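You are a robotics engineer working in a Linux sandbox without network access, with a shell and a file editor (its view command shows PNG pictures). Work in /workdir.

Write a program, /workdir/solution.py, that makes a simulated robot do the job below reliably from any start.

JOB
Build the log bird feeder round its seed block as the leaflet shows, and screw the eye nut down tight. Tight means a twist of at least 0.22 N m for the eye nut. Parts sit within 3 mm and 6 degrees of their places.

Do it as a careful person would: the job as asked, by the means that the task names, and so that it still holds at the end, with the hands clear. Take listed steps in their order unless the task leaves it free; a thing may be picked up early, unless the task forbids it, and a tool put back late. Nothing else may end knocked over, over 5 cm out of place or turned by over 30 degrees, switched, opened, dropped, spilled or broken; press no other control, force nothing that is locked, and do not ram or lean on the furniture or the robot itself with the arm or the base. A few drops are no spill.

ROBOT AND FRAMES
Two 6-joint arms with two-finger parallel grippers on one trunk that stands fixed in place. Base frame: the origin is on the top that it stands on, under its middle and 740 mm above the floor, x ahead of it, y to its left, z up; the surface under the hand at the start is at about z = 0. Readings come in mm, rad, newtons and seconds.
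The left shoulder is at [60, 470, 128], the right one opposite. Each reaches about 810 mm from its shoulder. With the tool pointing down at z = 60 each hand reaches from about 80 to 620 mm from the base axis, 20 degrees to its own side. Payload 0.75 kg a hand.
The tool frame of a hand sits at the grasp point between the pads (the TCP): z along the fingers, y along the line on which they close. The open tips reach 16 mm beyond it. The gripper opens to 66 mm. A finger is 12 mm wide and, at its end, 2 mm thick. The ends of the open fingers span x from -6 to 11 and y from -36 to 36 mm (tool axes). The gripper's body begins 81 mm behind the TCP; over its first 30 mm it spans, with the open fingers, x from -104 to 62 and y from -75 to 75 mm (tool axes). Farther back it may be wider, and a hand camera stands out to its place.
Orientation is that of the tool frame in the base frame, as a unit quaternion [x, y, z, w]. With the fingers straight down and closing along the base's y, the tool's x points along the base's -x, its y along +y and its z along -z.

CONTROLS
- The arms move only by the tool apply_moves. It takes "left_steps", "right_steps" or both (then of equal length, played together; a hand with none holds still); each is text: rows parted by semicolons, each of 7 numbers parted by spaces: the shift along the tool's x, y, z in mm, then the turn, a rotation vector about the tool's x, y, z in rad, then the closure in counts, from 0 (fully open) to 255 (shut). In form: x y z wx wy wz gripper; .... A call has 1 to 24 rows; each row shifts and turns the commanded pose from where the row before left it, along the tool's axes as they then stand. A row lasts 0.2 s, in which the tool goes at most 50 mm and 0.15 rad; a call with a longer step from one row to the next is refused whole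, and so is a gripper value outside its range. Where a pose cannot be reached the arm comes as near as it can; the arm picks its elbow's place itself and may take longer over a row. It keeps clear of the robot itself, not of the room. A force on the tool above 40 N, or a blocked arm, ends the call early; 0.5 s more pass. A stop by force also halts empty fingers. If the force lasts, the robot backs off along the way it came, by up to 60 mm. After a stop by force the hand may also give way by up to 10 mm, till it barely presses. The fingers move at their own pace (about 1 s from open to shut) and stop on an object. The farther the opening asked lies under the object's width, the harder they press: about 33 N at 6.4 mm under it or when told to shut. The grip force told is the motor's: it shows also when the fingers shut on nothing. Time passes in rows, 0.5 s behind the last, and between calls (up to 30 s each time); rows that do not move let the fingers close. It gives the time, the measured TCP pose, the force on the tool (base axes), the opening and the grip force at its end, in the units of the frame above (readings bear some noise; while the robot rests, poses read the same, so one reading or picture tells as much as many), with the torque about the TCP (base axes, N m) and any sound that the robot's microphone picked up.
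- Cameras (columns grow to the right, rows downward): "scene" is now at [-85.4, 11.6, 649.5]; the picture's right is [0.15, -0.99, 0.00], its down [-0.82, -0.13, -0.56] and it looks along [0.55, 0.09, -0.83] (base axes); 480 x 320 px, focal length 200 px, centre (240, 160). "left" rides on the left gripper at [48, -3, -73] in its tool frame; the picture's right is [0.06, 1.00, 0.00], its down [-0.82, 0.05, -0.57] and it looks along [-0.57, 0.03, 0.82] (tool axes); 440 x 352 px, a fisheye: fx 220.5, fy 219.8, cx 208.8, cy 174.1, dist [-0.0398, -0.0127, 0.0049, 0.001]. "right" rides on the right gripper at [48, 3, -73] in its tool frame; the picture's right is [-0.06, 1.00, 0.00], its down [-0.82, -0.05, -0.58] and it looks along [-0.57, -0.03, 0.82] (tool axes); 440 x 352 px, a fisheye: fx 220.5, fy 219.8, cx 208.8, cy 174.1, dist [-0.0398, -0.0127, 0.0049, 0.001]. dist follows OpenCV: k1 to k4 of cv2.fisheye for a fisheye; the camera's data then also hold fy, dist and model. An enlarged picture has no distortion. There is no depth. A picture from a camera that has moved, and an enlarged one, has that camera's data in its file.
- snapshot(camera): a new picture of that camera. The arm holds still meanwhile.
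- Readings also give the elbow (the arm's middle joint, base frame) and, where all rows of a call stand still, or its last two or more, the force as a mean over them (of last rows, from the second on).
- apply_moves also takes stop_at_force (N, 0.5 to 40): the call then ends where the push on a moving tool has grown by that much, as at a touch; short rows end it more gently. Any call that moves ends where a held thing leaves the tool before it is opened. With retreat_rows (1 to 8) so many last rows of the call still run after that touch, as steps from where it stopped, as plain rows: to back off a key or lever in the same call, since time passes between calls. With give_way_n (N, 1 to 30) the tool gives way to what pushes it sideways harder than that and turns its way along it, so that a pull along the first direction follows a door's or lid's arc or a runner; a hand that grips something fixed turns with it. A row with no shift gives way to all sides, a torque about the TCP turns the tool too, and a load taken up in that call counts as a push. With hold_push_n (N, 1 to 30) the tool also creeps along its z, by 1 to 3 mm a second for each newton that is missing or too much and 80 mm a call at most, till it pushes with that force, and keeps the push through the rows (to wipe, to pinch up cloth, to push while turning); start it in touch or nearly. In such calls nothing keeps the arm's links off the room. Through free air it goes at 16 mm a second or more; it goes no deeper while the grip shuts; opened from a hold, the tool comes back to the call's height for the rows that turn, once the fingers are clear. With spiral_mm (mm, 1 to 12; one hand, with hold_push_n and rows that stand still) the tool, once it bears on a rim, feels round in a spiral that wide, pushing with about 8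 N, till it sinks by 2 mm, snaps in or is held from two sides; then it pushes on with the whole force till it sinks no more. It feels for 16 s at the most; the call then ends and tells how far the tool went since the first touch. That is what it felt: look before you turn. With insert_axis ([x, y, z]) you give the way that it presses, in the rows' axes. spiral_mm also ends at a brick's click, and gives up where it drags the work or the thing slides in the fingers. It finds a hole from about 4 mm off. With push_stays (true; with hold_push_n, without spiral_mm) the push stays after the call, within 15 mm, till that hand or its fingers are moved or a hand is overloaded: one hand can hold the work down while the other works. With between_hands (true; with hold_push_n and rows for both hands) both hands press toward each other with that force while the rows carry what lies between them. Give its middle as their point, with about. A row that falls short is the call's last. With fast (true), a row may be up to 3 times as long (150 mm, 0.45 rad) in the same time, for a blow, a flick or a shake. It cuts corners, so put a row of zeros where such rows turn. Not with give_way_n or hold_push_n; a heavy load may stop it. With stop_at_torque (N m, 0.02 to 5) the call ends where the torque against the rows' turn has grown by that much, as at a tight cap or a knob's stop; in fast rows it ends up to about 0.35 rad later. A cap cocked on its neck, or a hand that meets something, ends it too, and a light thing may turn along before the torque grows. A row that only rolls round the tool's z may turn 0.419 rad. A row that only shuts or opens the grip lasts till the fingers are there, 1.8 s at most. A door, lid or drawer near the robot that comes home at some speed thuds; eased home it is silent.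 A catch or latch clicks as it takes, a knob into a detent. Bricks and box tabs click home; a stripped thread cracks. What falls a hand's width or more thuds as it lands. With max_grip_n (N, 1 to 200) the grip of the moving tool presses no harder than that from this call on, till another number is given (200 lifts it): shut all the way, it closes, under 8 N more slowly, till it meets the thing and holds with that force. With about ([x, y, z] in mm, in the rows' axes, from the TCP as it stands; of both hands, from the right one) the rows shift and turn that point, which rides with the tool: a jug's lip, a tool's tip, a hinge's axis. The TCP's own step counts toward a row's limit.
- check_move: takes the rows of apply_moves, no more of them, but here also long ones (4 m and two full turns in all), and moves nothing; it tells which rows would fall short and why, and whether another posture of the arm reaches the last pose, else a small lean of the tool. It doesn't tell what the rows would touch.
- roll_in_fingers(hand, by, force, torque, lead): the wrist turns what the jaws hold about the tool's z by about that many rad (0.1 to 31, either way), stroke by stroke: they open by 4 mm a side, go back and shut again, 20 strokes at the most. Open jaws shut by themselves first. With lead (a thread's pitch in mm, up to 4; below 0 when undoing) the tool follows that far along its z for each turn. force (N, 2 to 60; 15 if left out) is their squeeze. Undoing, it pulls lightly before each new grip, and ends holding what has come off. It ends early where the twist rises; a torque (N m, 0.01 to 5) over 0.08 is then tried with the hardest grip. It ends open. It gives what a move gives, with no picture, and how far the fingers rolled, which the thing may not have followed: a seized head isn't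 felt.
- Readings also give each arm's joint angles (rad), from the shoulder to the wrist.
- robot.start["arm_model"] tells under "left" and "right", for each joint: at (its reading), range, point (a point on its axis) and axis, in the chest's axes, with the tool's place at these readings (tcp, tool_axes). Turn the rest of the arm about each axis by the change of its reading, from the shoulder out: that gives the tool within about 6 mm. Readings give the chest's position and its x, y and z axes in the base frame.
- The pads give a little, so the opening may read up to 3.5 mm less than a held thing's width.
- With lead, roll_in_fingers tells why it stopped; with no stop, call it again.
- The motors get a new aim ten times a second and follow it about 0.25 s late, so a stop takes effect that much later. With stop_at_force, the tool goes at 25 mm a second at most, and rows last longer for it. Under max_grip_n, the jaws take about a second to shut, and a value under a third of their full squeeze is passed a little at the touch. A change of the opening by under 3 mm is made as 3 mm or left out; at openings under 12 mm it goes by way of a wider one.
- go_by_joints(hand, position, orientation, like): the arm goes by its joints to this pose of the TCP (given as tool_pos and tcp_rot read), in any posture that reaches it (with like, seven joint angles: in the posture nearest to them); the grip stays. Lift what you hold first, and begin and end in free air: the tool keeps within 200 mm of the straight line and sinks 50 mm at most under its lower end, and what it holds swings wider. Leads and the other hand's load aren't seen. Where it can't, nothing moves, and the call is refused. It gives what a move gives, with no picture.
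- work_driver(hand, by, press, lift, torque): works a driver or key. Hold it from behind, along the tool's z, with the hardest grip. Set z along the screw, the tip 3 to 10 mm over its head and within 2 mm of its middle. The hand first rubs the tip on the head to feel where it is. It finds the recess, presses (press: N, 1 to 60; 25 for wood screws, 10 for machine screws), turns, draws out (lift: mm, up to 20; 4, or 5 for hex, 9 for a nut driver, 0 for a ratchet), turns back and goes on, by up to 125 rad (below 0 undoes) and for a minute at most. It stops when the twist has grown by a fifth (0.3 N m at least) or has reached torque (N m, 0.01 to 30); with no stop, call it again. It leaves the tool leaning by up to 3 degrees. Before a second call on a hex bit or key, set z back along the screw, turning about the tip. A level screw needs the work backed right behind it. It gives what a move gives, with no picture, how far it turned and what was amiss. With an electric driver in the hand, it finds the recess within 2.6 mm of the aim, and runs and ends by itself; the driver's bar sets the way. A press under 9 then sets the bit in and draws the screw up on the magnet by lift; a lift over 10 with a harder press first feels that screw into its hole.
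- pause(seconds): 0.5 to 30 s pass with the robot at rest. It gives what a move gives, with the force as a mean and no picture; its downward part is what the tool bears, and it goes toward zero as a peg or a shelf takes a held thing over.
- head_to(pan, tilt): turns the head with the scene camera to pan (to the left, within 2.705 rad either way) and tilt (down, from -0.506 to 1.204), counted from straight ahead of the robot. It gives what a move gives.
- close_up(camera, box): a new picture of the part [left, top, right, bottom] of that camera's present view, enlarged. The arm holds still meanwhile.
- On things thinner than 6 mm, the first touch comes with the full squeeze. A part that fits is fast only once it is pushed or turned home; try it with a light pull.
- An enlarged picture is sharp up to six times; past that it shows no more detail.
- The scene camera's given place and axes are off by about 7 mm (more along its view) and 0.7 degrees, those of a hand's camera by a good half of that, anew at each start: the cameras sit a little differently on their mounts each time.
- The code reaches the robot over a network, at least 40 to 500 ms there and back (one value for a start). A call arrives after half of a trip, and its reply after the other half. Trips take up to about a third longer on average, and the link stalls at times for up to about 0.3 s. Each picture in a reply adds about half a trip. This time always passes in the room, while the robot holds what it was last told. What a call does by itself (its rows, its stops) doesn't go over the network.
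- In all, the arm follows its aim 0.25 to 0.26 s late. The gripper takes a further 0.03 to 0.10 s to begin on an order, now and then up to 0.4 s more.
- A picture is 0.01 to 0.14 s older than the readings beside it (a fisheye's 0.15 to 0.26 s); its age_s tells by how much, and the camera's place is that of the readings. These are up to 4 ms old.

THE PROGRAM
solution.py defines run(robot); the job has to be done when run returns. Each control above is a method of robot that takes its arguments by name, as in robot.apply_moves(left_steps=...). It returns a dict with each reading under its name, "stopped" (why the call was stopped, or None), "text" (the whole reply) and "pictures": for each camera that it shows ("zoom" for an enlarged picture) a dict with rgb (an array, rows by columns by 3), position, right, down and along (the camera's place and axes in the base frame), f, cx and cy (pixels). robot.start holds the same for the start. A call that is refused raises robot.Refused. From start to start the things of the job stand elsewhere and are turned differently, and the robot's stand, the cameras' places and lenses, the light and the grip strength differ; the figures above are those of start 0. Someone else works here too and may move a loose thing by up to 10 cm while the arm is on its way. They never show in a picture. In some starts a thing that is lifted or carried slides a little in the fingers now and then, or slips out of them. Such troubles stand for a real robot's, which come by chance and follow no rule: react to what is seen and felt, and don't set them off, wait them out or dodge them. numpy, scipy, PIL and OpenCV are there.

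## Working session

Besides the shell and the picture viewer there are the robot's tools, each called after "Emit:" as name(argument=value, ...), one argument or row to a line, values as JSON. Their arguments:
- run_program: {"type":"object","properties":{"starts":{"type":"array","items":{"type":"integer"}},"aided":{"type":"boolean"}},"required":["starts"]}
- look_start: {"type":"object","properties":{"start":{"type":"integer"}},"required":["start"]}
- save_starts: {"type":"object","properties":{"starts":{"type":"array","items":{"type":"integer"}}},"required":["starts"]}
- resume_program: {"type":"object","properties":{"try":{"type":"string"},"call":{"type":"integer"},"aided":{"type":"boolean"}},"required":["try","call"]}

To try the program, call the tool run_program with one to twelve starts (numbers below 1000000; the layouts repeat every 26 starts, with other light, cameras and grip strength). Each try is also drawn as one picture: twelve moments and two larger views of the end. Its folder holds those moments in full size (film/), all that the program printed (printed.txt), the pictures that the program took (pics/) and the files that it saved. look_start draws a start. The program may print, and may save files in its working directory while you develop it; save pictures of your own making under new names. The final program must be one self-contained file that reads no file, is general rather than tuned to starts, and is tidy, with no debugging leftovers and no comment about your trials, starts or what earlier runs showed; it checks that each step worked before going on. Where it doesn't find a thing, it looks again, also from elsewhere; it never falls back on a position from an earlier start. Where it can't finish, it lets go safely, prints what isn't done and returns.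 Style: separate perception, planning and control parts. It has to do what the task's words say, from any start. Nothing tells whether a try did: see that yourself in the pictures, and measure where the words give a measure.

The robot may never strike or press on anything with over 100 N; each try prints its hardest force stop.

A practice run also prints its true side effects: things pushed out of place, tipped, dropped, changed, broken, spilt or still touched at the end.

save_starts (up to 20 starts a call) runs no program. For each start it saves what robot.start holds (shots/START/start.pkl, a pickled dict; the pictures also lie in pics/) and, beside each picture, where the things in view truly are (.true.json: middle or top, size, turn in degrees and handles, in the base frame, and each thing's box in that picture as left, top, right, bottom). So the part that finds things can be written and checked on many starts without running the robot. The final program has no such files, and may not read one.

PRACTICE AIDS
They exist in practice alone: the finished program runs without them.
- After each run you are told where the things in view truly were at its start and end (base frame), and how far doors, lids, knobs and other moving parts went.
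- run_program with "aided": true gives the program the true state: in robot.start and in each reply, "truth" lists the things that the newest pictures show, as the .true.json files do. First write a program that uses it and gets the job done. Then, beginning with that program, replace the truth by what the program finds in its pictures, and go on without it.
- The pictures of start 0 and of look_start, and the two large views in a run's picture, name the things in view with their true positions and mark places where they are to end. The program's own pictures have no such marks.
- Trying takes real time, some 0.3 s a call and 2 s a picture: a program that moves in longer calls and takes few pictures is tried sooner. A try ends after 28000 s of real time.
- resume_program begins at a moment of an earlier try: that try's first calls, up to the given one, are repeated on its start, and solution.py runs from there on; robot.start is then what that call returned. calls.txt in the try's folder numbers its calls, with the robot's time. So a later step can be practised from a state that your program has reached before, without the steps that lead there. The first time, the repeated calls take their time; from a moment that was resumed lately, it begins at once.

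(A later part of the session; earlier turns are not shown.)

```bash
cd /workdir && cat src/g_planning.py
```

```text
# ======================================================================================
# Planning: free space, grasps and paths
# ======================================================================================

class Space:
    """The distance to the nearest obstacle, on a grid over the table."""

    CELL, FAR = 4.0, 68.0
    LOW, SIZE = np.array([40.0, -820.0, -8.0]), np.array([196, 411, 113])

    def __init__(self, bodies):
        heights = self.LOW[2] + self.CELL * np.arange(self.SIZE[2])
        self.grid = np.empty(self.SIZE, np.float32)
        self.grid[:] = np.minimum(heights, self.FAR)
        for body in bodies:
            if body.stamp is None or max(apart(body.pose, body.stamp[0])) > 0.3:
                body.stamp = body.pose, [self._patch(solid, body.pose) for solid in body.shape.solids]
            for cells, distances in body.stamp[1]:
                np.minimum(self.grid[cells], distances, out=self.grid[cells])

    def _patch(self, solid, where):
        corners = (carry(where, solid.corners) - self.LOW) / self.CELL
        first = np.clip(corners.min(axis=0) - self.FAR / self.CELL, 0, self.SIZE).astype(int)
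        last = np.clip(corners.max(axis=0) + self.FAR / self.CELL + 2, 0, self.SIZE).astype(int)
        cells = tuple(slice(a, b) for a, b in zip(first, last))
        x, y, z = (np.float32(low + self.CELL * index) for low, index in zip(self.LOW, np.ogrid[cells]))
        distances = np.full(last - first, -np.inf, np.float32)
        for a, b, c, d in np.float32(solid.planes @ inverse(where)):
            np.maximum(distances, (a * x + b * y) + (c * z + d), out=distances)
        return cells, distances

    def distance(self, points):
        index = ((points - self.LOW) / self.CELL).reshape(-1, 3)
        return map_coordinates(self.grid, index.T, order=1, mode='nearest').reshape(points.shape[:-1])


class Outline:
    """The gripper as dots, each with the margin that it has to keep."""

    def __init__(self):
        pieces = [(TIPS[side], 5.0, side) for side in TIPS] + [(ROOTS[side], 12.0, side) for side in ROOTS]
        rows = [(*dot, side, 0.3 * (spacing - 5))
                for shape, spacing, side in [*pieces, (PALM, 18.0, 0)] for dot in shape.dots(spacing)]
        rows = np.array(rows)
        self.closed, self.side = rows[:, :3], rows[:, 3]
        self.margins = rows[:, 4] + 0.04 * np.maximum(-self.closed[:, 2], 0)

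    def dots(self, openings):
        return self.closed + np.multiply.outer(np.multiply.outer(openings, self.side / 2), Y)


GRIPPER = Outline()
CAMERA_AXIS = unit((-0.57, 0.0, 0.82))


def gripper_bodies(hand, opening):
    """The fingertips, the fingers' roots and the palm of a hand."""
    fingers = [Body(shift(y=side * opening / 2), shapes[side], hand) for shapes in (TIPS, ROOTS) for side in (-1, 1)]
    return [*fingers, Body(np.eye(4), PALM, hand)]


def limb_bodies(link, posture):
    joints = (link.shoulder, *link.frames(posture)[:2])
    return [Body(pose(a, axes_from(b - a, np.cross(b - a, Z) + 1e-3)), LIMB) for a, b in zip(joints, joints[1:])]


def clearance(link, postures, openings, space, load=None):
    """How far the arm, and the dots of what it holds, keep from obstacles in each posture."""
    elbow, wrist, tools, _ = link.frames(postures)
    forearm = wrist[:, None] + np.linspace(0, 1, 9)[:, None] * (elbow - wrist)[:, None]
    gaps = [space.distance(carry(tools, GRIPPER.dots(openings))) - GRIPPER.margins,
            2 * (space.distance(forearm) - 45)]
    if load is not None:
        gaps.append(space.distance(carry(tools, load)))
    return np.hstack(gaps).min(axis=1)


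def limits(link):
    """The range of each joint that moves keep to; the wrist stays bent, clear of its dead point."""
    low, high = link.low + 0.06, link.high - 0.06
    low[4], high[4] = 0.2, 1.85
    return low, high


def strain(link, tools):
    """The postures for these tool poses, and a cost for nearness to their limits (inf: beyond)."""
    postures, stretch = link.postures(tools)
    low, high = limits(link)
    room = np.minimum(postures - low, high - postures).min(axis=-1)
    cost = np.maximum(stretch - 565, 0) ** 2 / 500 + np.maximum(0.25 - room, 0) ** 2 * 40
    return postures, np.where((stretch < 600) & (room > 0), cost, np.inf)


def crowding(gap):
    """A cost for passing so near to something."""
    return np.where(gap > 1, np.maximum(7 - np.minimum(gap, 7), 0) ** 2 / 8, np.inf)


def blindness(tools):
    """A cost for a hand camera that looks past the table."""
    return np.maximum(np.arccos(np.clip(-tools[..., 2, :3] @ CAMERA_AXIS, -1, 1)) / DEG - 50, 0) ** 2 / 900


def stance_costs(link, stations, openings, space):
    """The cost of having the tool at all of several stations (stations x choices x 4 x 4)."""
    postures, cost = strain(link, stations)
    cost = cost.max(axis=0)
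    cost[np.abs(np.diff(postures, axis=0)).max(axis=(0, 2), initial=0) > 1.2] = np.inf
    openings = np.broadcast_to(openings, cost.shape)
    gap = np.full(len(cost), np.inf)
    for at_station in postures:
        live = np.flatnonzero(np.isfinite(cost) & (gap > 1))
        for chunk in np.array_split(live, len(live) // 500 + 1):
            gap[chunk] = np.minimum(gap[chunk], clearance(link, at_station[chunk], openings[chunk], space))
    return cost + crowding(gap)


class Path:
    """Finds postures between which straight moves of the joints keep a safe distance from things."""

    WEIGHTS = np.array([3, 3, 2, 0.7, 1, 0.3])
    SAFE = 20.0

    def __init__(self, link, start, goal, opening, space, load=None):
        self.link, self.ends, self.setting = link, np.array([start, goal]), (opening, space, load)
        self.end_gaps, self.end_places = clearance(link, self.ends, *self.setting), link.tool(self.ends)[:, :3, 3]
        low, high = limits(link)
        self.low, self.high = np.minimum(low, self.ends.min(axis=0)), np.maximum(high, self.ends.max(axis=0))

    def advance(self, a, b):
        """The last safe posture on the way from a to b. Near its ends the path may be as close as they are."""
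        postures = np.linspace(a, b, int(np.abs((b - a) * self.WEIGHTS).max() / 0.05) + 2)
        away = np.linalg.norm(self.link.tool(postures)[:, None, :3, 3] - self.end_places, axis=2)
        least = (self.end_gaps - 1 + 0.2 * np.maximum(away - 25, 0)).min(axis=1)
        safe = clearance(self.link, postures, *self.setting) >= np.minimum(least, self.SAFE)
        safe &= np.all((postures >= self.low - 1e-6) & (postures <= self.high + 1e-6), axis=1)
        safe &= self.link.postures(self.link.tool(postures))[1] < 603
        return b if safe.all() else postures[max(np.argmin(safe) - 2, 0)]

    def free(self, *corners):
        return all(self.advance(a, b) is b for a, b in zip(corners, corners[1:]))

    def find(self):
        start, goal = self.ends
        retreats = ((0, 0), (30, 0), (70, 0), (130, 0), (30, 40), (110, 50))
        stops = [[self.link.postures(shift(z=up) @ self.link.tool(end) @ shift(z=-back))[0] for up, back in retreats]
                 for end in self.ends]
        stops = [[stop for stop in near_end if self.free(end, stop)] for end, near_end in zip(self.ends, stops)]
        ways = [[start, a, b, goal] for a, b in itertools.product(*stops)]
        for way in sorted(ways, key=lambda way: np.linalg.norm(np.diff(way, axis=0) * self.WEIGHTS, axis=1).sum()):
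            if self.free(*way):
                return way
        way = self._explore()
        return way and self._shorten(way)

    def _explore(self):
        """Grow a tree of ways from each end toward random postures, till the two meet."""
        random = np.random.default_rng(0)
        trees = [[[end]] for end in self.ends]
        span = np.array([0.25, 0.5, 0.5, 0.7, 0.6, 0.7])

        def grow(tree, target):
            way = min(tree, key=lambda way: np.linalg.norm((way[-1] - target) * self.WEIGHTS))
            tree.append([*way, self.advance(way[-1], target)])
            return tree[-1]

        for k in range(1500):
            middle = self.ends[0] + random.uniform(-0.1, 1.1) * (self.ends[1] - self.ends[0])
            one = grow(trees[k % 2], np.clip(middle + span * random.normal(size=6) * 0.6, self.low, self.high))
            other = grow(trees[1 - k % 2], one[-1])
            if other[-1] is one[-1]:
                return (one + other[::-1])[::1 - 2 * (k % 2)]
        return None

    def _shorten(self, way):
        for backward in (False, True):
            way = [a + share * (b - a) for a, b in zip(way, way[1:]) for share in (0, 0.33, 0.67)] + [way[-1]]
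            way, kept = way[::-1], [0]
            while kept[-1] < len(way) - 1:
                farther = (k for k in range(len(way) - 1, kept[-1] + 1, -1) if self.free(way[kept[-1]], way[k]))
                kept.append(next(farther, kept[-1] + 1))
            way = [way[k] for k in kept]
        return way


# ======================================================================================
# Planning: how each part gets to its seat
# ======================================================================================

BACK_OFF = 40.0  # mm from which a hand comes in to a part
FIRST_TURN = 45  # degrees by which the nut has to be turned before it is let go
Grip = collections.namedtuple('Grip', 'cost arm part tool width')


def cheapest(grips):
    return min((grip for grip in grips if np.isfinite(grip.cost)), key=lambda grip: grip.cost, default=None)


def entry_height(kind, seat):
    """How high over its seat a part with a hole is when that meets the tip of the rod."""
    return ROD_TOP - seat[2, 3] - kind.mouth


def best_turns(link, places, motions, tools, openings, space, further=()):
    """For each grasp, the least cost of moving a part so in one of these places, and that place.

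    The further motions are not needed, but it is better if the arm can make them too.
    """
    at = (places[:, None] @ tools).reshape(-1, 4, 4)
    stations = [motion @ at for motion in motions]
    stations = np.array([*stations, stations[-1] @ shift(z=-BACK_OFF)])
    cost = stance_costs(link, stations, np.tile(np.minimum(openings, FULL_OPENING), len(places)), space) + blindness(at)
    cost = (cost + sum(np.minimum(strain(link, motion @ at)[1], 0.7) for motion in further)).reshape(len(places), -1)
    return cost.min(axis=0), places[cost.argmin(axis=0)]


def among_best(costs, count):
    """Indices of so many of the finite costs: the least ones, with some variety."""
    order = np.argsort(costs + np.random.default_rng(0).uniform(0, 3, len(costs)))[:count]
    return order[np.isfinite(costs[order])]


class Planner:
    """Chooses the part, the arms and the grips for one seat. A grip's tool pose is in the part's frame.

    With each retry the grasps' costs are shaken more, so that other ways get their turn.
    """

    HAND_OVER = 4.0

    def __init__(self, arms, obstacles, kind, seat, retry=0):
        self.arms, self.obstacles, self.space, self.kind, self.seat = arms, obstacles, Space(obstacles), kind, seat
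        self.random = np.random.default_rng(retry)
        self.costs = kind.costs + self.random.uniform(0, min(retry, 4), len(kind.costs))
        self.seatings = {arm: self.seating(arm, kind.tools, kind.widths) for arm in arms}
        self.hardness = min((cost + kind.costs).min() for cost, _ in self.seatings.values())

    def seating(self, arm, tools, widths):
        """For each grasp, the cost of seating the part with it, and the part's pose there."""
        kind, seat = self.kind, self.seat
        rise = 25.0 if kind.mouth is None else entry_height(kind, seat) + 15
        motions = [shift(z=height) for height in np.linspace(rise, kind.drop, int(rise / 45) + 2)]
        turns = [seat @ turn(Z, -FIRST_TURN * share) @ inverse(seat) for share in (0.5, 1, 1.4, 1.8) if kind is NUT]
        return best_turns(arm.link, seat @ kind.seated, motions + turns[:2], tools, np.add(widths, 7), self.space, turns[2:])

    def held_seating(self, arm):
        """The cost of seating what an arm holds, and the part's pose there."""
        costs, places = self.seating(arm, inverse(arm.held.local)[None], [arm.width])
        return costs[0], places[0]

    def _takings(self, arm, part, grasps):
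        kind = self.kind
        cost, places = best_turns(arm.link, part.pose @ kind.alike, [shift(z=25), np.eye(4)],
                                  kind.tools[grasps], kind.widths[grasps] + 12, self.space)
        return cost + self.costs[grasps], inverse(part.pose) @ places

    def taking(self, parts):
        """The grip on one of these parts that leads to the seat most easily, or None."""
        kind, options = self.kind, []
        for arm in self.arms:
            later = self.seatings[arm][0]
            grasps = among_best(later + self.costs, 250)
            for part in parts if len(grasps) else ():
                cost, turns = self._takings(arm, part, grasps)
                k = np.argmin(cost + later[grasps])
                options.append(Grip(cost[k] + later[grasps[k]], arm, part, turns[k] @ kind.tools[grasps[k]], kind.widths[grasps[k]]))
        for arm in self.arms:
            if min((grip.cost for grip in options), default=np.inf) > self.HAND_OVER + self.hardness + 1.5:
                options += self._taking_to_hand_over(arm, parts)
        return cheapest(options)

    def lifting(self, parts):
        """The easiest grip on one of these parts, wherever it may lead; or None."""
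        kind, options = self.kind, []
        grasps = among_best(self.costs, 600)
        for arm, part in itertools.product(self.arms, parts):
            cost, turns = self._takings(arm, part, grasps)
            k = np.argmin(cost)
            options.append(Grip(cost[k], arm, part, turns[k] @ kind.tools[grasps[k]], kind.widths[grasps[k]]))
        return cheapest(options)

    def _taking_to_hand_over(self, giver, parts):
        kind = self.kind
        grasps = among_best(self.costs, 300)
        part, cost, turns = min(((part, *self._takings(giver, part, grasps)) for part in parts), key=lambda row: row[1].min())
        few = among_best(cost, 100)
        meeting = self.meeting(giver, kind.tools[grasps[few]], kind.widths[grasps[few]], cost[few]) if len(few) else None
        if meeting is None:
            return []
        k = few[meeting[0]]
        return [Grip(meeting[2].cost, giver, part, turns[k] @ kind.tools[grasps[k]], kind.widths[grasps[k]])]

    def meeting(self, giver, tools, widths, costs):
        """How one of the giver's grips is best handed on: its index, the part's pose and the taker's grip."""
        kind, taker = self.kind, self.arms[giver is self.arms[0]]
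        later = np.tile(self.seatings[taker][0] + self.costs, len(kind.alike))
        few = among_best(later, 320)
        if not len(few):
            return None
        others, other_widths = (kind.alike[:, None] @ kind.tools).reshape(-1, 4, 4)[few], kind.widths[few % len(kind.tools)]
        places = self._meeting_places()
        mine, theirs = self._holding_costs(giver, places, tools), self._holding_costs(taker, places, others)
        total = np.array([(column[:, None] + theirs).min(axis=0) for column in mine.T])
        total += costs[:, None] + later[few] + self._hand_gaps(tools, widths.max() + 8, others, other_widths + 10)
        for i, j in zip(*np.unravel_index(np.argsort(total, axis=None)[:600:12], total.shape)):
            for place in places[np.argsort(mine[:, i] + theirs[:, j])[:8]] if np.isfinite(total[i, j]) else ():
                if self._can_meet(giver, place @ tools[i], widths[i] + 8, taker, place @ others[j], other_widths[j] + 10):
                    return i, place, Grip(total[i, j] + self.HAND_OVER, taker, None, others[j], other_widths[j])
        return None

    def _meeting_places(self):
        """Random poses for the part in free air between the arms."""
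        places = np.tile(np.eye(4), (6000, 1, 1))
        places[:, :3, :3] = Rotation.from_quat(self.random.normal(size=(len(places), 4))).as_matrix()
        places[:, :3, 3] = self.random.uniform((330, -170, 130), (500, 170, 380), (len(places), 3))
        return places[self.space.distance(carry(places, self.kind.dots[::3])).min(axis=1) > 45][:2000]

    def _holding_costs(self, arm, places, tools):
        """The cost of each grasp (columns) in each place (rows); low places are better than high ones."""
        at = places[:, None] @ tools
        palm = self.space.distance(carry(at, [(0, 0, -150)]))[..., 0]
        return strain(arm.link, at)[1] + np.where(palm > 50, places[:, None, 2, 3] / 500, np.inf) + blindness(at) / 5

    @staticmethod
    def _hand_gaps(tools, opening, others, other_openings):
        """For each pair of grasps, a cost for the nearness of the two grippers."""
        bench = shift(440, 0, 330)
        space = Space(gripper_bodies(Body(bench), opening))
        dots = carry(others, GRIPPER.dots(other_openings)[:, ::3])
        return np.array([crowding((space.distance(carry(bench @ inverse(tool), dots)) - GRIPPER.margins[::3]).min(axis=1) / 1.5 - 2)
                         for tool in tools])

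    def _can_meet(self, *hands):
        """Whether each of two hands can come to its pose, and leave it, while the other is at its own."""
        for (arm, tool, opening), (other, *there) in itertools.permutations((hands[:3], hands[3:])):
            space = Space(self.obstacles + other.bodies_at(*there))
            stations = np.array([[tool @ shift(z=-back)] for back in (0, 20, BACK_OFF)])
            if stance_costs(arm.link, stations, opening, space)[0] > 8:
                return False
        return True


def tool_at(position, lean=0.0, toward=0.0):
    """A tool pose that points down, leaning by so many degrees toward a heading."""
    return shift(*position) @ turn(Z, toward) @ turn(Y, 180 - lean)


def near(kind):
    """The distance from which a hand's camera sees such a part well."""
    return 110.0 + 0.4 * kind.size


def plan_view(arms, place, distance, space, blockers, random, slant=30.0):
    """An arm, and a pose of its hand from which the camera sees a place past the fingers; or None.

    The line of sight is to be about so many degrees off the vertical.
    """
    turns = np.array([tool_at((0, 0, 0), lean, toward) @ turn(Z, flip)
                      for lean in range(0, 76, 15) for toward in range(0, 360, 20) for flip in (0, 180)])
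    options = []
    for arm, farther in itertools.product(arms, (1.0, 1.3, 1.7)):
        camera, tools = arm.camera.local, turns.copy()
        gaze = unit(camera[:3, 2] - 0.3 * camera[:3, 1]) * distance * farther
        tools[:, :3, 3] = place - turns[:, :3, :3] @ (camera[:3, 3] + gaze)
        back = turns[:, :3, :3] @ -gaze
        postures, cost = strain(arm.link, tools)
        cost += ((np.arccos(unit(back)[:, 2]) / DEG - slant) / 20) ** 2 + 6 * (farther - 1) + random.uniform(0, 1, len(cost))
        cost += 8 * (first_hit(blockers, place, back)[0] < 1)
        cost += crowding(clearance(arm.link, postures, FULL_OPENING, space) / 3.5 - 6)
        options.append((cost.min(), arm, tools[np.argmin(cost)]))
    cost, arm, tool = min(options, key=lambda option: option[0])
    return (arm, tool) if np.isfinite(cost) else None


def search_places(world, kind):
    """Places from which to search the whole table, those first that are near where such a part was."""
    start = world.last_seen.get(kind, (world.of(PARTS_TRAY) or [world.floor])[0].position)
    places = [np.array([x, y, 20.0]) for x in (400, 600) for y in range(-500, 501, 200)]
    return [np.array([*start[:2], 20.0])] + sorted(places, key=lambda place: np.linalg.norm(place - start))


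def elbow_room(part):
    """The room round a part that a hand may need to take it."""
    return Body(pose(part.middle * (1, 1, 0)), Shape([Solid(extrude(circle(130, 12), 2, 0, 25), ANY)], step=100.0))


def resting_places(arm, table, obstacles, random):
    """Poses in which an arm can lay what it holds on a level top with room round it, the easiest first."""
    kind, space, count = arm.held.kind, Space(obstacles), 4000
    places = random.choice(kind.rests, count) @ random.choice(kind.alike, count)
    places[:, :3] = about(2, random.uniform(0, 2 * np.pi, count)) @ places[:, :3]
    places[:, :2, 3] += random.uniform((340, -560), (660, 560), (count, 2))
    feet = carry(places, block(kind.shape.low - 8, kind.shape.high + 8)) * (1, 1, 0)
    reach = first_hit([table, *obstacles], 1e5 * Z, feet.reshape(-1, 3) - 1e5 * Z)[0].reshape(count, -1)
    ground = np.where(np.isfinite(reach), np.maximum(1 - reach, 0) * 1e5, 1e3)
    places[:, 2, 3] += ground[:, 0]
    places = places[(np.ptp(ground, axis=1) < 1) & (ground[:, 0] < 15)]
    places = places[space.distance(carry(places, kind.dots[::2]) + 16 * Z).min(axis=1) > 14]
    tools = shift(z=kind.drop) @ places @ inverse(arm.held.local)
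    stations = np.array([shift(z=25) @ tools, tools, tools @ shift(z=-BACK_OFF)])
    cost = stance_costs(arm.link, stations, min(arm.width + 10, FULL_OPENING), space)
    cost += np.linalg.norm(places[:, :3, 3] - arm.held.position, axis=1) / 150
    return places[among_best(cost, 8)]


def rail_spots(world):
    """Poses on the rails of the tray and of the rack, with x along the rail."""
    on_tray = [shift(TRAY_RAIL_X + side * NOTCH_AT, TRAY_RAIL_Y + along, RAIL_TOP) @ turn(Z, 90)
               for side in (-1, 1) for along in (-20, 0, 20)]
    on_rack = [shift(along, row + side * NOTCH_AT, RAIL_TOP)
               for row in (-RACK_ROW, RACK_ROW) for side in (-1, 1) for along in (-70, 0, 70)]
    spots = [part.pose @ spot @ half for part in world.of(PARTS_TRAY, RACK)
             for spot in (on_rack if part.kind is RACK else on_tray) for half in spins(2)]
    return np.array(spots)


def plan_perch(arms, collar, spots, space):
    """The pinch that takes the collar to one of these spots, and the spot; or None."""
    tools, options = collar_pinches(), []
    openings, motions = np.full(len(tools), 38.0), [shift(z=20), np.eye(4)]
    for arm in arms:
        cost, places = best_turns(arm.link, collar.pose @ COLLAR.alike, motions, tools, openings, space)
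        for spot in spots:
            total = cost + best_turns(arm.link, spot[None], motions, tools, openings, space)[0] + apart(spot, collar.pose)[0] / 100
            k = np.argmin(total)
            options.append((Grip(total[k], arm, collar, inverse(collar.pose) @ places[k] @ tools[k], 27.0), spot @ tools[k]))
    return min((option for option in options if np.isfinite(option[0].cost)), key=lambda option: option[0].cost, default=None)


def plan_stroke(arms, nut, space):
    """A grip on the faces of the nut's ring, and the degrees by which to turn it clockwise; or None.

    The fingers may close a little ahead of the ring. The stroke ends where it is easy for a hand to go on.
    """
    tools = np.array([half @ grasp((0, 0, RING_Z), pitch, flip, 12)
                      for half in spins(2) for pitch in range(45, 76, 5) for flip in (0, 180)])
    angles = np.arange(0, 181, 6)
    at = (np.array([nut.pose @ turn(Z, -angle) for angle in angles])[:, None] @ tools).reshape(-1, 4, 4)
    costs = np.array([stance_costs(arm.link, np.array([at, at @ shift(z=-BACK_OFF)]), 22.0, space) + blindness(at) / 4
                      for arm in arms]).reshape(len(arms), len(angles), -1)
    options = []
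    for first, last in [(first, last) for first in range(4) for last in range(first + 2, len(angles) - 6)]:
        cost, onward = costs[:, first:last + 1].max(axis=1), costs[:, last - 1:last + 6].max(axis=1).min()
        which, k = np.unravel_index(np.argmin(cost), cost.shape)
        total = cost[which, k] + min(onward, 6) + first ** 2 - angles[last] / 30
        options.append((Grip(total, arms[which], nut, turn(Z, -angles[first]) @ tools[k], 7.0), angles[last] - angles[first]))
    return min((option for option in options if np.isfinite(option[0].cost)), key=lambda option: option[0].cost, default=None)
```

```bash
cd /workdir && cat src/h_control.py src/b_tkinds.py; cat off.py exp/dbg.py
```

```text
# ======================================================================================
# Control: the arms
# ======================================================================================

SHUT = 255


class Trouble(Exception):
    """A step has not worked out."""


class Refusal(Trouble):
    """The robot has refused a call, and has not moved."""


class Slip(Trouble):
    """The held part has left the fingers of an arm."""

    def __init__(self, arm):
        super().__init__(f'a part has slipped from the {arm.side} hand')
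        self.arm = arm


class Drift:
    """Where the hand truly is for given joint readings, as learnt from looks.

    The state is an offset for each joint, a shift and a turn of the arm's foot, and a twist
    of the hand that holds only near the posture of the last look.
    """

    NEAR = np.diag([1.5] * 3 + [0.006] * 3) ** 2

    def __init__(self, plain):
        self.plain, self.link = plain, copy.copy(plain)
        self.state, self.last = np.zeros(18), np.zeros(6)
        self.covariance = np.diag([0.03] * 6 + [7.0] * 3 + [0.012] * 3 + [0.0] * 6) ** 2
        self.covariance[12:, 12:] = self.NEAR

    def _kept(self, joints):
        return np.exp(-np.linalg.norm((joints - self.last) * (2, 2, 2, 1, 1, 0.5)) ** 2)

    def hand(self, joints):
        return nudge(self.link.tool(joints), self._kept(joints) * self.state[12:])

    def posture(self, hand):
        near = self._kept(self.link.postures(hand)[0]) * self.state[12:]
        return self.link.postures(nudge(hand, -near))[0]

    def _foresee(self, joints):
        """The hand's twist for each of the state's numbers, and the state's covariance, in this posture."""
        foot = np.eye(6)
        foot[:3, 3:] = np.cross(np.eye(3), self.link.tool(joints)[:3, 3] - self.link.shoulder).T
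        keep = np.concatenate([np.ones(12), np.full(6, min(self._kept(joints), 0.95))])
        covariance = self.covariance * np.outer(keep, keep)
        covariance[12:, 12:] += (1 - keep[-1] ** 2) * self.NEAR
        return np.hstack([self.link.jacobian(joints), foot, np.eye(6)]), covariance

    def doubt(self, joints):
        """The covariance of the hand's pose."""
        basis, covariance = self._foresee(joints)
        return basis @ covariance @ basis.T

    def learn(self, joints, hand, doubt):
        """Take in a look that has put the hand at this pose, and has left this doubt."""
        basis, covariance = self._foresee(joints)
        before = basis @ covariance @ basis.T
        gain = covariance @ basis.T @ np.linalg.inv(before)
        error = offset(hand, self.hand(joints))
        self.state[12:] *= self._kept(joints)
        self.state += gain @ error
        self.covariance, self.last = covariance - gain @ (before - doubt) @ gain.T, joints
        self.link.zero = self.state[:6].copy()
        self.link.shoulder, self.link.lean = self.plain.shoulder + self.state[6:9], rotation(self.state[9:12])
        self.state[12:] = offset(hand, self.link.tool(joints))


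class Play:
    """How far each joint's command must lead it: by its sag, and by its friction in the way that it goes."""

    SCATTER = np.array([1.6, 2.2, 2.8, 3.3, 3.0, 3.3]) / 1000
    LEAST_MOVE = np.array([0.9, 0.9, 1.0, 2.4, 1.8, 3.5]) / 1000

    def __init__(self):
        self.state = np.array([[0, -12, -2, 0, -3, 0], [2.5, 14, 6, 2.5, 2.5, 3]]).T / 1000
        self.covariance = np.array([np.diag([0.012, 0.4 * friction]) ** 2 for friction in self.state[:, 1]])
        self.way = np.zeros(6)

    @property
    def sag(self):
        return self.state[:, 0]

    def loosen(self, change):
        """Allow for a change of the load that the joints bear."""
        self.covariance[:, 0, 0] += (change * np.array([0.15, 1, 1, 0.8, 0.6, 0.4])) ** 2

    def commands(self, start, postures):
        """Commands for these postures. A joint that need not move is left in the middle of its play."""
        self.way, commands = np.zeros(6), []
        for posture in postures:
            moves = np.abs(posture - start) > self.LEAST_MOVE
            self.way, start = np.where(moves, np.sign(posture - start), self.way), np.where(moves, posture, start)
            commands.append(start + self.sag + self.way * self.state[:, 1])
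        return np.array(commands)

    def learn(self, start, goal, end):
        """Take in where the joints have come to rest after a move through free air."""
        self.loosen(0.0007 + 0.012 * min(np.abs(goal - start).max(), 1.0))
        error = goal - end + 0.002 * self.way * (np.abs(end - start) < 0.0005)
        for k in np.flatnonzero((self.way != 0) | (np.abs(error) > 0.005)):
            basis = np.array([1, self.way[k] or -np.sign(error[k])])
            spread = self.covariance[k] @ basis
            gain = spread / (basis @ spread + self.SCATTER[k] ** 2)
            self.state[k] += gain * (error[k] + (self.way[k] - basis[1]) * self.state[k, 1])
            self.covariance[k] += np.diag([0, 0.0002 ** 2]) - np.outer(gain, spread)


class TwistGauge:
    """Tells the twist on a turned nut from the joints' friction, which shows in the same reading.

    The friction is what was read on earlier strokes, with the hand at about the same heading.
    """

    def __init__(self):
        self.headings, self.readings = [], []

    def twist(self, hand, torque):
        now = heading(hand[:3, 2])
        near = [reading for at, reading in zip(self.headings, self.readings) if abs(wrapped(at - now)) < 15]
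        self.headings.append(now)
        self.readings.append(torque[2])
        return torque[2] - (np.median(near) if len(near) > 2 else 0.4)


class Arm:
    """One arm: the bodies that stand for it, and its moves. Poses are true ones, not readings."""

    def __init__(self, rig, side):
        self.rig, self.side = rig, side
        start = rig.robot.start
        self.plain = Linkage(start['arm_model'][side], start['chest position'])
        self.drift = Drift(self.plain)
        self.link = self.drift.link
        self.hand = Body(np.eye(4))
        self.held, self.width, self.closure = None, 0.0, 0
        self.play = Play()
        self.read(start)
        self.aim, self.aim_known, self.weight = self.plain.tool(self.joints), False, 0.0
        reading = pose(start[side + '_tool_pos'], Rotation.from_quat(start[side + '_tcp_rot']).as_matrix())
        self.camera = Camera(inverse(reading) @ given_pose(start['pictures'][side]), self.hand)

    def read(self, reply):
        self.joints = np.array(reply[self.side + '_joint angles'])[Linkage.REAL]
        self.opening, self.torque = reply[self.side + '_opening'], reply.get(self.side + '_torque')
        self.hand.pose = self.drift.hand(self.joints)
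        self.bodies = gripper_bodies(self.hand, self.opening) + limb_bodies(self.link, self.joints)
        self.tips, self.roots, self.palm = self.bodies[:2], self.bodies[2:4], self.bodies[4]

    def load(self):
        """The dots of what the hand holds, in its own frame; or None."""
        return self.held and carry(self.held.local, self.held.kind.dots)

    def bodies_at(self, hand, opening):
        return gripper_bodies(Body(hand), opening) + limb_bodies(self.link, self.drift.posture(hand))

    def _rows(self, aims):
        """Rows that take the commanded pose through these poses, split where a step is too long."""
        rows = []
        for aim in aims:
            distance, angle = apart(aim, self.aim)
            count = int(max(distance / 48, angle / 8.3)) + 1
            start, twist = self.aim, offset(aim, self.aim)
            for k in range(1, count + 1):
                target = nudge(start, twist * k / count)
                step, self.aim = inverse(self.aim) @ target, target
                rows.append(' '.join(f'{value:.5f}' for value in [*step[:3, 3], *rotvec(step)]) + f' {self.closure}')
        return rows

    def send(self, aims, **options):
        """Play the rows for these commanded poses."""
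        rows = self._rows(aims)
        for first in range(0, len(rows), 24):
            self._heed(self.rig.call('apply_moves', **{self.side + '_steps': ';'.join(rows[first:first + 24])}, **options))

    def lose_aim(self):
        self.aim, self.aim_known, self.weight = self.plain.tool(self.joints + self.play.sag), False, 0.0

    def renew_aim(self, aim=None):
        """In free air, make the commanded pose known again: where the hand is, or at a new aim."""
        aim = self.plain.tool(self.joints + self.play.sag) if aim is None else aim
        like = np.zeros(7)
        like[Linkage.REAL] = self.plain.postures(aim)[0]
        reply = self.rig.call('go_by_joints', hand=self.side, position=aim[:3, 3].tolist(),
                              orientation=Rotation.from_matrix(aim[:3, :3]).as_quat().tolist(), like=like.tolist())
        self.aim, self.aim_known = aim, True
        self._heed(reply)

    def _heed(self, reply):
        """Raise the trouble, if any, that the reply to a move tells of."""
        stopped = reply['stopped'] or ''
        if stopped:
            self.lose_aim()
        if self.held and ('left the tool' in stopped or self.opening < self.width - 5.5):
            raise Slip(self)
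        if stopped:
            raise Trouble(f'the {self.side} arm was stopped: {stopped}')

    def _paced(self, postures, pace):
        """Postures for the rows of a move along these, at up to pace mm a row, gentle at both ends."""
        places = carry(self.plain.tool(postures), [(0, 0, 0), (0, 0, -200), (150, 0, 0)])
        steps = np.maximum(np.linalg.norm(np.diff(places, axis=0), axis=2).max(axis=1),
                           200 * np.abs(np.diff(postures, axis=0)).max(axis=1))
        along = np.concatenate([[0], np.cumsum(steps + 1e-6)])
        count = int(along[-1] / pace + min(along[-1] / 8, 2.5)) + 1
        speeds = np.minimum(np.minimum(np.arange(count), np.arange(count)[::-1]) + 1, 3)
        at = along[-1] * np.cumsum(speeds) / speeds.sum()
        return np.column_stack([np.interp(at, along, column) for column in postures.T])

    def follow(self, postures, pace=30.0, free=True):
        """Move through these postures. In free air, learn from where the joints come to rest."""
        start, goal = self.joints, postures[-1]
        aims = shift(z=-self.weight) @ self.plain.tool(self.play.commands(start, self._paced(np.vstack([start, postures]), pace)))
        self.send([*aims, aims[-1]])
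        if free and np.abs(goal - self.joints).max() > 0.07:
            self.lose_aim()
            raise Trouble(f'the {self.side} arm has fallen short')
        if free:
            self.play.learn(start, goal, self.joints)

    def trace(self, poses, pace=15.0, free=True):
        """Move the hand through these poses."""
        self.follow(np.array([self.drift.posture(p) for p in poses]), pace, free)

    def glide(self, goal, pace=15.0, within=None, free=True):
        """Move the hand straight to a pose, and then correct it till it is within so many mm."""
        self.trace(line(self.hand.pose, goal)[1:], pace, free)
        if within:
            self.settle(goal, within)

    def settle(self, goal, within, marks=((0, 0, 0), (0, 0, -40), (0, 40, 0))):
        """Correct the hand till some points of it are within so many mm across, and twice that in height."""
        for attempt in range(10):
            error = (carry(goal, marks) - carry(self.hand.pose, marks)) * (1, 1, 0.5)
            if np.linalg.norm(error, axis=1).max() < within * (1 + attempt / 10):
                return
            self.trace([goal])

    def travel(self, goal, space, pace=None):
        """Take the hand to a pose by a free path."""
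        if not self.aim_known:
            with contextlib.suppress(Refusal):
                self.renew_aim()
        corners = Path(self.link, self.joints, self.drift.posture(goal), self.opening, space, self.load()).find()
        if corners is None:
            raise Trouble(f'no free path for the {self.side} arm')
        self.follow(np.vstack([np.linspace(a, b, 20)[1:] for a, b in zip(corners, corners[1:])]), pace or (25.0 if self.held else 35.0))

    def dip(self, depth):
        """Lower the hand by the shoulder alone. The other joints are held by their friction, and so add no scatter."""
        step = np.eye(6)[1] * depth / -self.link.jacobian(self.joints)[2, 1]
        self.follow((self.joints + step)[None], pace=3.0, free=False)

    def bear_down(self, weight):
        """Aim so many mm below the hand's way from now on: each mm presses with about 0.4 N."""
        change, self.weight = weight - self.weight, weight
        if change:
            self.send([shift(z=-change * share) @ self.aim for share in (0.5, 1.0)])

    def spread(self, opening):
        """Set the fingers so far apart."""
        self.closure = int(round(SHUT * (1 - np.clip(opening / FULL_OPENING, 0, 1))))
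        self.send([self.aim] * 2)

    def let_go(self, room):
        """Open the fingers so much wider than the held part, and return that part."""
        part, self.held = self.held, None
        self.spread(self.width + room)
        return part

    def squeeze(self, force):
        self.closure = SHUT
        self.send([self.aim] * 3, max_grip_n=force)


class Rig:
    """The robot with its two arms, whose bodies follow every reply."""

    def __init__(self, robot):
        self.robot = robot
        self.arms = [Arm(self, 'left'), Arm(self, 'right')]

    def call(self, control, **arguments):
        try:
            reply = getattr(self.robot, control)(**arguments)
        except self.robot.Refused as refusal:
            raise Refusal(f'{control} was refused: {refusal}') from refusal
        for arm in self.arms:
            if arm.side + '_joint angles' in reply:
                arm.read(reply)
        return reply

    def other(self, arm):
        return self.arms[arm is self.arms[0]]

    def bodies(self):
        return [body for arm in self.arms for body in arm.bodies]


# ======================================================================================
# The kinds of parts: where they belong, how they can lie, and how they can be held
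# ======================================================================================

TIPS = {side: fingertip_shape(side) for side in (-1, 1)}
ROOTS = {side: finger_root_shape(side) for side in (-1, 1)}
PALM, LIMB = palm_shape(), limb_shape()
PAD_X = 3.3
FULL_OPENING = 66.0


def grasp(point, pitch, flip, depth, yaw=0.0, roll=0.0):
    """A tool pose that closes along y on a point, leaning toward +x by pitch.

    The fingertips reach depth beyond the point. With flip 0 the camera is on the upper side.
    """
    return (shift(*point) @ turn(Z, yaw) @ turn(X, roll) @ turn(Y, 180 + pitch) @ turn(Z, flip)
            @ shift(x=-PAD_X, z=depth - TIP_Z))


class Kind:
    """What all parts of one kind share.

    count: how many there are; rests: the ways it can lie, and wobble: by how many degrees they
    may be off; alike: the turns that leave it looking the same; seated: those that its seat
< truncated lines 333-367 >
...ng in (0, 12, 24) for pitch in range(-60, 61, 6) for flip in (0, 180)]
    by_peak = [(grasp((0, 0, 19.5), pitch, flip, 3, roll=roll), 60.0, 4.0 + (pitch / 20) ** 2)
               for roll in (-90, -84, 84, 90) for pitch in range(-30, 31, 10) for flip in (0, 180)]
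    return by_faces + by_peak


def seed_grasps():
    return [(grasp((0, 0, height), pitch, flip, depth), 54.0, ((pitch - 60) / 30) ** 2 + (9 - depth) / 4 + height / 40)
            for height in (0, 12, 24) for pitch in range(42, 91, 6) for flip in (0, 180) for depth in (5, 9)]


def roof_grasps():
    return [(grasp((along, 0, -10), pitch, flip, 6), 22.0, (along / 25) ** 2 + (pitch / 60) ** 2)
            for along in (0, 12, 24, 40) for pitch in range(24, 85, 6) for flip in (0, 180)]


def collar_grasps():
    """By the rim, with the fingertips reaching past it."""
    from_above = [(shift(x=-2.5) @ grasp((0, 0, 5 * np.sin(pitch * DEG) - 3.5), pitch, flip, 0), 27.0, ((pitch - 30) / 20) ** 2)
                  for pitch in range(20, 56, 5) for flip in (0, 180)]
    from_below = [(grasp((0, 0, 2), pitch, flip, 2), 27.0, 3.0) for pitch in (150, 165, 180) for flip in (0, 180)]
    return from_above + from_below


def collar_pinches():
    """By the cone, where the collar stands on a flat top."""
    return np.array([shift(x=-4) @ grasp((0, 0, 5 * np.sin(pitch * DEG) + 3), pitch, flip, 0)
                     for pitch in range(10, 41, 5) for flip in (0, 180)])


def nut_grasps():
    by_boss = [(grasp((0, 0, 4.5), pitch, flip, depth, yaw=yaw), 18.0, 0.5 + (6 - depth) / 3)
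               for yaw in (-90, 90) for pitch in range(70, 131, 6) for flip in (0, 180) for depth in (3, 6)]
    by_ring = [(grasp((0, 0, RING_Z), pitch, flip, depth), 7.0, ((pitch - 35) / 30) ** 2 + (10 - depth) / 8)
               for pitch in range(20, 71, 5) for flip in (0, 180) for depth in (0, 10)]
    return by_boss + by_ring


UPRIGHT = np.eye(4)
FLOOR = Kind('floor', floor_shape(), alike=spins(2))
RACK = Kind('log rack', rack_shape(), alike=spins(2), looks=rack_shape(loaded=True))
PARTS_TRAY = Kind('tray', tray_shape())
LEAFLET = Kind('leaflet', leaflet_shape())
SEED_BLOCK = Kind('seed block', seed_shape(), 1, [UPRIGHT, turn(X, 90)], 4.0, either_way_up(spins(36)),
                  grasps=seed_grasps(), squeeze=12.0, mouth=-SEED_HALF)
LOG = Kind('log', log_shape(), 10, [UPRIGHT], 3.0, either_way_up(spins(2)), grasps=log_grasps(),
           mix_ups=[turn(X, angle) for angle in range(15, 180, 15)])
GABLE = Kind('gable', gable_shape(), 2, [UPRIGHT, turn(X, 96)], 5.0, spins(2), grasps=gable_grasps())
ROOF = Kind('roof', roof_shape(), 1, [UPRIGHT], 5.0, spins(2), grasps=roof_grasps(), squeeze=30.0, mouth=-RIDGE_H)
COLLAR = Kind('collar', collar_shape(), 1, [UPRIGHT, turn(X, 180), turn(X, 108.4)], 4.0, spins(36), grasps=collar_grasps(),
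              squeeze=15.0, mouth=0.0, drop=8.0, mix_ups=[shift(z=COLLAR_H) @ turn(X, 180)])
NUT = Kind('eye nut', nut_shape(), 1, [UPRIGHT, turn(X, 100)], 10.0, spins(2), seated=spins(60), grasps=nut_grasps(),
           mouth=0.0)
KINDS = (LEAFLET, RACK, FLOOR, GABLE, ROOF, PARTS_TRAY, SEED_BLOCK, LOG, COLLAR, NUT)
FIXTURES = (LEAFLET, FLOOR, PARTS_TRAY, RACK)


def assembly():
    """The leaflet's steps: each a kind of part and its seats in the floor's frame."""
    steps = [(SEED_BLOCK, [shift(z=FLOOR_TOP + SEED_HALF + 1)])]
    for layer in range(1, 7):
        height = SILL_Z + 2 * NOTCH_FLAT * layer
        seats = [turn(Z, 90 * (layer % 2)) @ shift(0, side * NOTCH_AT, height) for side in (-1, 1)]
        steps.append((LOG if layer < 6 else GABLE, seats))
    ridge = height + GABLE_TOP + 23.0
    return steps + [(ROOF, [shift(z=ridge) @ turn(Z, 90)]), (COLLAR, [shift(z=ridge)]), (NUT, [shift(z=ROD_TOP)])]


STEPS = assembly()
NUT_DOWN = STEPS[-2][1][0][2, 3] + COLLAR_H


"""offline loader with the debug layer: from off import *"""
import glob,os,json,sys
_src=''.join(open(f).read() for f in sorted(glob.glob('/workdir/src/*.py')))+'\n'+open('/workdir/exp/dbg.py').read()
open('/tmp/all_src.py','w').write(_src)
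os.makedirs('/tmp/off',exist_ok=True);os.chdir('/tmp/off')
exec(compile(_src,'/tmp/all_src.py','exec'))
import builtins
print=builtins.print
def log(*a): builtins.print(*a)
class NoRobot:
    class Refused(Exception): pass
def thaw(run,name,robot=None):
    return restore(robot or NoRobot(),open(f'/workdir/runs/{run}/{name}.bin','rb').read())
def grid(ims,cols,out='/workdir/m.png'):
    h=max(i.shape[0] for i in ims);w=max(i.shape[1] for i in ims)
    M=np.zeros((h*((len(ims)+cols-1)//cols),w*cols,3),np.uint8)
    for k,i in enumerate(ims): M[k//cols*h:k//cols*h+i.shape[0],k%cols*w:k%cols*w+i.shape[1]]=i
    cv2.imwrite(out,M)
def load_pic(path):
    d=json.load(open(path.replace('.png','.json')))
    d={k:(np.array(v) if isinstance(v,list) else v) for k,v in d.items()}
    d['rgb']=cv2.imread(path)[:,:,::-1].copy()
    return d
def replies(run):
    f=open(f'/workdir/runs/{run}/replies.pkl','rb');out={}
    while True:
        try: n,c,k,r=pickle.load(f)
        except EOFError: return out
        out[n]=(c,k,r)
class Replay(NoRobot):
    """serves the recorded replies after call n"""
    def __init__(s,run,n=0): s.run,s.n,s.R=run,n,replies(run)
    def __getattr__(s,name):
        if name.startswith('_'): raise AttributeError(name)
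        def f(**k):
            s.n+=1;c,kk,r=s.R[s.n];assert c==name,(s.n,c,name)
            r=dict(r);r['pictures']={p.split('_')[-1][:-4]:load_pic(p) for p in glob.glob(f'/workdir/runs/{s.run}/pics/{s.n:03d}_*.png')}
            return r
        return f
def replay(run,name):
    rb=Replay(run);J,extra=thaw(run,name,rb);rb.n=DBG['calls'];return J,extra
import pickle,time,traceback,io,zlib,base64,sys,builtins
np.set_printoptions(precision=1,suppress=True,linewidth=250)
DBG=dict(n=0,calls=0,t=0,t0=time.time(),truth={},job=None,floor=None)
def log(*a):
    with open('log.txt','a') as f: builtins.print(*a,file=f)
def print(*a):
    builtins.print('c%d'%DBG['calls'],*a);log('PRINT c%d'%DBG['calls'],*a)
    if sys.exc_info()[0] and not isinstance(sys.exc_info()[1],Trouble): log(traceback.format_exc())
def P6(p): return np.r_[p[:3,3],Rotation.from_matrix(p[:3,:3]).as_euler('ZYX',degrees=True)]
def D6(a,b): return offset(a,b)*[1,1,1,57.3,57.3,57.3]
def overlay(view,bodies,blockers=(),S=2):
    im=cv2.resize(view.rgb[:,:,::-1].clip(0,255).astype(np.uint8),None,fx=S,fy=S,interpolation=cv2.INTER_CUBIC)
    tr=Trace(view,list(bodies),[*bodies,*[b for b in blockers if b not in bodies]])
    if len(tr.local):
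        tr.scan(3);e,m=tr.match(tr.points(),1.2)
        for p,a,s,mm in zip(tr.pixels,tr.across,tr.span,m):
            t=a[::-1]*(1,-1)*s*0.25
            cv2.line(im,tuple((((p-t+.5)*S-.5)*16).astype(int)),tuple((((p+t+.5)*S-.5)*16).astype(int)),(255,255,0) if mm>0.4 else (255,0,255),1,cv2.LINE_AA,4)
    return im
TNAME={'floor':'feeder floor','log':'notched log','gable':'gable','seed block':'seed block','roof':'feeder roof','collar':'copper collar','eye nut':'eye nut'}
def true_of(part):
    """my error against the truth, both relative to the floor"""
    w=DBG['job'].world;f=DBG['floor']
    if f is None or part.kind.name not in TNAME: return ''
    yaw=heading(w.floor.pose[:3,0]);ty=yaw+wrapped(f['yaw']-yaw,90)
    into=w.floor.pose@inverse(shift(*f['centre'][:2])@turn(Z,ty))
    T=[(np.linalg.norm(carry(into,t['centre'])-part.middle),k,t) for k,t in enumerate(DBG['truth']) if t['name']==TNAME[part.kind.name]]
    if not T: return 'T none'
    t=min(T)[2];my=heading(part.pose[:3,0])+(90 if part.kind is ROOF else 0)
    return 'Terr %s yaw %.0f tilt %.0f/%s'%(part.middle-carry(into,t['centre']),wrapped(my-yaw-t['yaw']+ty,180),tilt_of(part.pose[:3,2]),t.get('tilt'))
def wrap(cls,name,before=None,after=None):
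    old=getattr(cls,name)
    def new(self,*a,**k):
        if before: before(self,*a,**k)
        r=old(self,*a,**k)
        if after: after(r,self,*a,**k)
        return r
    setattr(cls,name,new)
_look=Eyes.look
def look(self,arm,target=None,**k):
    DBG['n']+=1;n=DBG['n'];_run=Fit.run;last=[]
    open('look_%03d.bin'%n,'wb').write(freeze(DBG['job'],(arm,target,k)))
    def run(f,s):
        _run(f,s)
        if not last:
            seen=list(dict.fromkeys(p for _,B,_ in f.sights for p in B));f.txt='share %.2f/%d'%f.support(*seen)
            f.txt+=''.join(' %.2f/%d'%f.support(p) for p in (target,arm.held) if p in seen)
            f.views=[(v,B,bl) for v,B,bl in f.sights if B]
        last.append(f);return f
    Fit.run=run;before=arm.drift.hand(arm.joints);held=arm.held and arm.held.local;fl=self.world.floor.pose;tp=target and target.pose;DBG['rec']=''
    try: return _look(self,arm,target,**k)
    finally:
        Fit.run=_run;f=last[0] if last else None
        for i,(v,B,bl) in enumerate(f.views if f else ()):
            cv2.imwrite(f'L{n:03d}_{i}.jpg',overlay(v,B+(arm.tips if v.parent is arm.camera else []),bl,1.5),[cv2.IMWRITE_JPEG_QUALITY,85])
        log(f"  L{n} c{DBG['calls']} {arm.side[0]}",f and f.txt,'hand',D6(arm.hand.pose,before),*(['held',D6(arm.held.local,held)] if held is not None else []),
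            *(['tgt',D6(target.pose,tp)] if target else []),'fl',D6(self.world.floor.pose,fl)[[0,1,5]],true_of(target or arm.held) if target or arm.held else '',DBG['rec'])
Eyes.look=look
_slide=best_slide
def best_slide(view,bodies,*a):
    r=_slide(view,bodies,*a);DBG['rec']=DBG.get('rec','')+' slide %.2f'%r[1]+(str(D6(r[0],bodies[0].pose)) if r[1]>0.05 else '');return r
_bestfit=best_fit
def best_fit(s,part,starts,b):
    p=part.pose;r=_bestfit(s,part,starts,b);DBG['rec']+=' BEST %s %.2f'%(D6(part.pose,p),r[0]);return r
_call=Rig.call
def call(self,c,**k):
    r=_call(self,c,**k);DBG['calls']+=1;DBG['t']=r.get('t',DBG['t']);DBG['last']=r
    if r.get('pictures') and 'truth' in r and (c=='snapshot' or not DBG['truth']): DBG['truth']=r['truth']
    for t in r.get('truth',()) if c in('snapshot','close_up') else ():
        if t['name']=='feeder floor': DBG['floor']=t
    with open('replies.pkl','ab') as f: pickle.dump((DBG['calls'],c,k,{a:b for a,b in r.items() if a!='pictures' and (a!='truth' or c in('snapshot','close_up'))}),f)
    if r['stopped'] or any(w in r['text'].lower() for w in ('sound','short','thud','click','crack')): log('  !!',DBG['calls'],c,r['stopped'],'|',' / '.join(l for l in r['text'].split('\n') if not l.startswith(('left','right','t:','chest','head p','stopped','truth')))[:300])
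    return r
Rig.call=call
wrap(Arm,'squeeze',after=lambda r,s,f:log('  grip',s.side,s.opening,DBG['last'][s.side+'_finger_force']))
def show(w):
    log(' | '.join(p.kind.name[-4:]+'?'*(not p.sure)+str(P6(p.pose).round(0).astype(int).tolist()).replace(', ',',') for p in w.parts if p.parent is None))
_pano=Eyes._panorama
def pano(self): DBG['pano']=_pano(self);return DBG['pano']
Eyes._panorama=pano
def surveyed(r,s):
    show(s.world);v=DBG['pano'];cv2.imwrite('S%04d.jpg'%DBG['calls'],overlay(v,[p for p in s.world.parts],s.blockers(v),1),[cv2.IMWRITE_JPEG_QUALITY,85])
def presurvey(s): log('survey c',DBG['calls']);open('survey_%04d.bin'%DBG['calls'],'wb').write(freeze(DBG['job'],None))
wrap(Eyes,'first_survey',after=surveyed);wrap(Eyes,'survey',presurvey,surveyed)
def preexplore(s,arm,kind,place): log('explore',kind.name,place,arm.side,P6(arm.hand.pose));open('explore_%04d.bin'%DBG['calls'],'wb').write(freeze(DBG['job'],(arm,kind,place)))
wrap(Eyes,'explore',preexplore,lambda r,s,arm,kind,place:log('  ->',[(P6(p.pose),p.sure) for p in s.world.loose(kind) if np.linalg.norm(p.middle-place)<100 or kind.count==1]))
wrap(Eyes,'judge',after=lambda r,s,arm,p:log('    judged',p.kind.name,p.sure,'%.2f'%r[0],D6(r[1],p.local),true_seat(p)))
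def true_seat(p): return 'SEAT '+true_of(p)
wrap(Hands,'take',lambda s,g:log('take',g.part.kind.name,'cost %.1f'%g.cost,g.arm.side,P6(g.part.pose),P6(g.part.pose@g.tool),'w',g.width))
wrap(Hands,'hand_over',lambda s,a,p,g:log('hand-over',P6(p),'cost %.1f'%g.cost,'w',g.width))
wrap(Hands,'put_down',lambda s,a,p:log('put down',P6(p)))
wrap(Hands,'perch',lambda s,c:log('perch',P6(c.pose)))
wrap(Hands,'watch',after=lambda r,s,*a:log('watch',r and P6(r.camera.pose)))
wrap(Hands,'sight_rod',after=lambda r,s,*a:log('  sighted',[(p.kind.name,P6(p.local)) for p in s.world.feeder() if p.kind in (ROOF,COLLAR)]))
_dip=Arm.dip
def dip(s,d):
    p=s.hand.position;_dip(s,d);log('    dip %.1f moved'%d,s.hand.position-p)
Arm.dip=dip
wrap(Job,'make_room',lambda s,p:log('make room',p.kind.name))
wrap(Hands,'misfit',after=lambda r,s,*a:log('    misfit',sys._getframe(2).f_code.co_name,np.round(r,1).tolist()))
wrap(Job,'check',lambda s,p:log('check',p.kind.name))
TW=[]
wrap(TwistGauge,'twist',after=lambda r,*a:TW.append(round(float(r),2)))
def stroked(r,s,nut): log('stroke',TW,'z %.1f'%nut.local[2,3],'floor',P6(s.world.floor.pose)[[0,1,3]],[(t['centre'],t['yaw']) for t in DBG['truth'] if t['name'] in('eye nut','feeder floor')]);TW.clear()
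wrap(Hands,'stroke',after=stroked)
def _names():
    d={}
    for k,v in list(globals().items()):
        if isinstance(v,(type,Kind,Shape)) and getattr(v,'__module__',__name__)==__name__: d[k]=v
        if isinstance(v,Kind): d[k+'.shape']=v.shape
    for s in (-1,1): d[f'TIPS{s}']=TIPS[s];d[f'ROOTS{s}']=ROOTS[s]
    return d
def freeze(J,extra):
    ids={id(v):k for k,v in _names().items()};ids[id(J.rig.robot)]='robot'
    for b in [*J.world.parts,*J.rig.bodies(),J.world.room]:
        if b and b.stamp is not None: ids[id(b.stamp)]='none'
    for a in ('rgb','smooth','colour'):
        if getattr(J.eyes.wide,a,None) is not None: ids[id(getattr(J.eyes.wide,a))]='none'
    class P(pickle.Pickler):
        def persistent_id(s,o): return ids.get(id(o))
    f=io.BytesIO();P(f).dump((J,extra,{k:DBG[k] for k in ('n','calls','t','floor')}));return zlib.compress(f.getvalue(),1)
def restore(robot,blob=None):
    names=_names();names['robot']=robot;names['none']=None
    class U(pickle.Unpickler):
        def persistent_load(s,k): return names[k]
    J,extra,d=U(io.BytesIO(zlib.decompress(blob or base64.b64decode(CHECKPOINT)))).load();DBG.update(d);DBG['job']=J
    if not hasattr(J.world,'room'): J.world.room=surroundings(J.world.table)
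    return J,extra
def checkpoint(J):
    if J.world.floor: open('cp_%d.bin'%DBG['calls'],'wb').write(freeze(J,None))
    log('CP',DBG['calls'],'stage',J.stage(),'try',J.tries[J.stage()],'t',round(DBG['t']),'real',round(time.time()-DBG['t0']))
    if DBG.get('stop') and DBG['stop'](J): raise SystemExit
wrap(Job,'advance',checkpoint)
def run(robot):
    if 'CHECKPOINT' in globals(): job=restore(robot)[0];job.tries[job.stage()]-=1
    else: job=Job(robot)
    DBG['job']=job
    try: job.work()
    except SystemExit: pass
    except Exception: log(traceback.format_exc());builtins.print(traceback.format_exc()[-600:])
    try: job.finish()
    except Exception: log(traceback.format_exc());builtins.print(traceback.format_exc()[-600:])
    print('t',round(DBG['t']),'real',round(time.time()-DBG['t0']))
```

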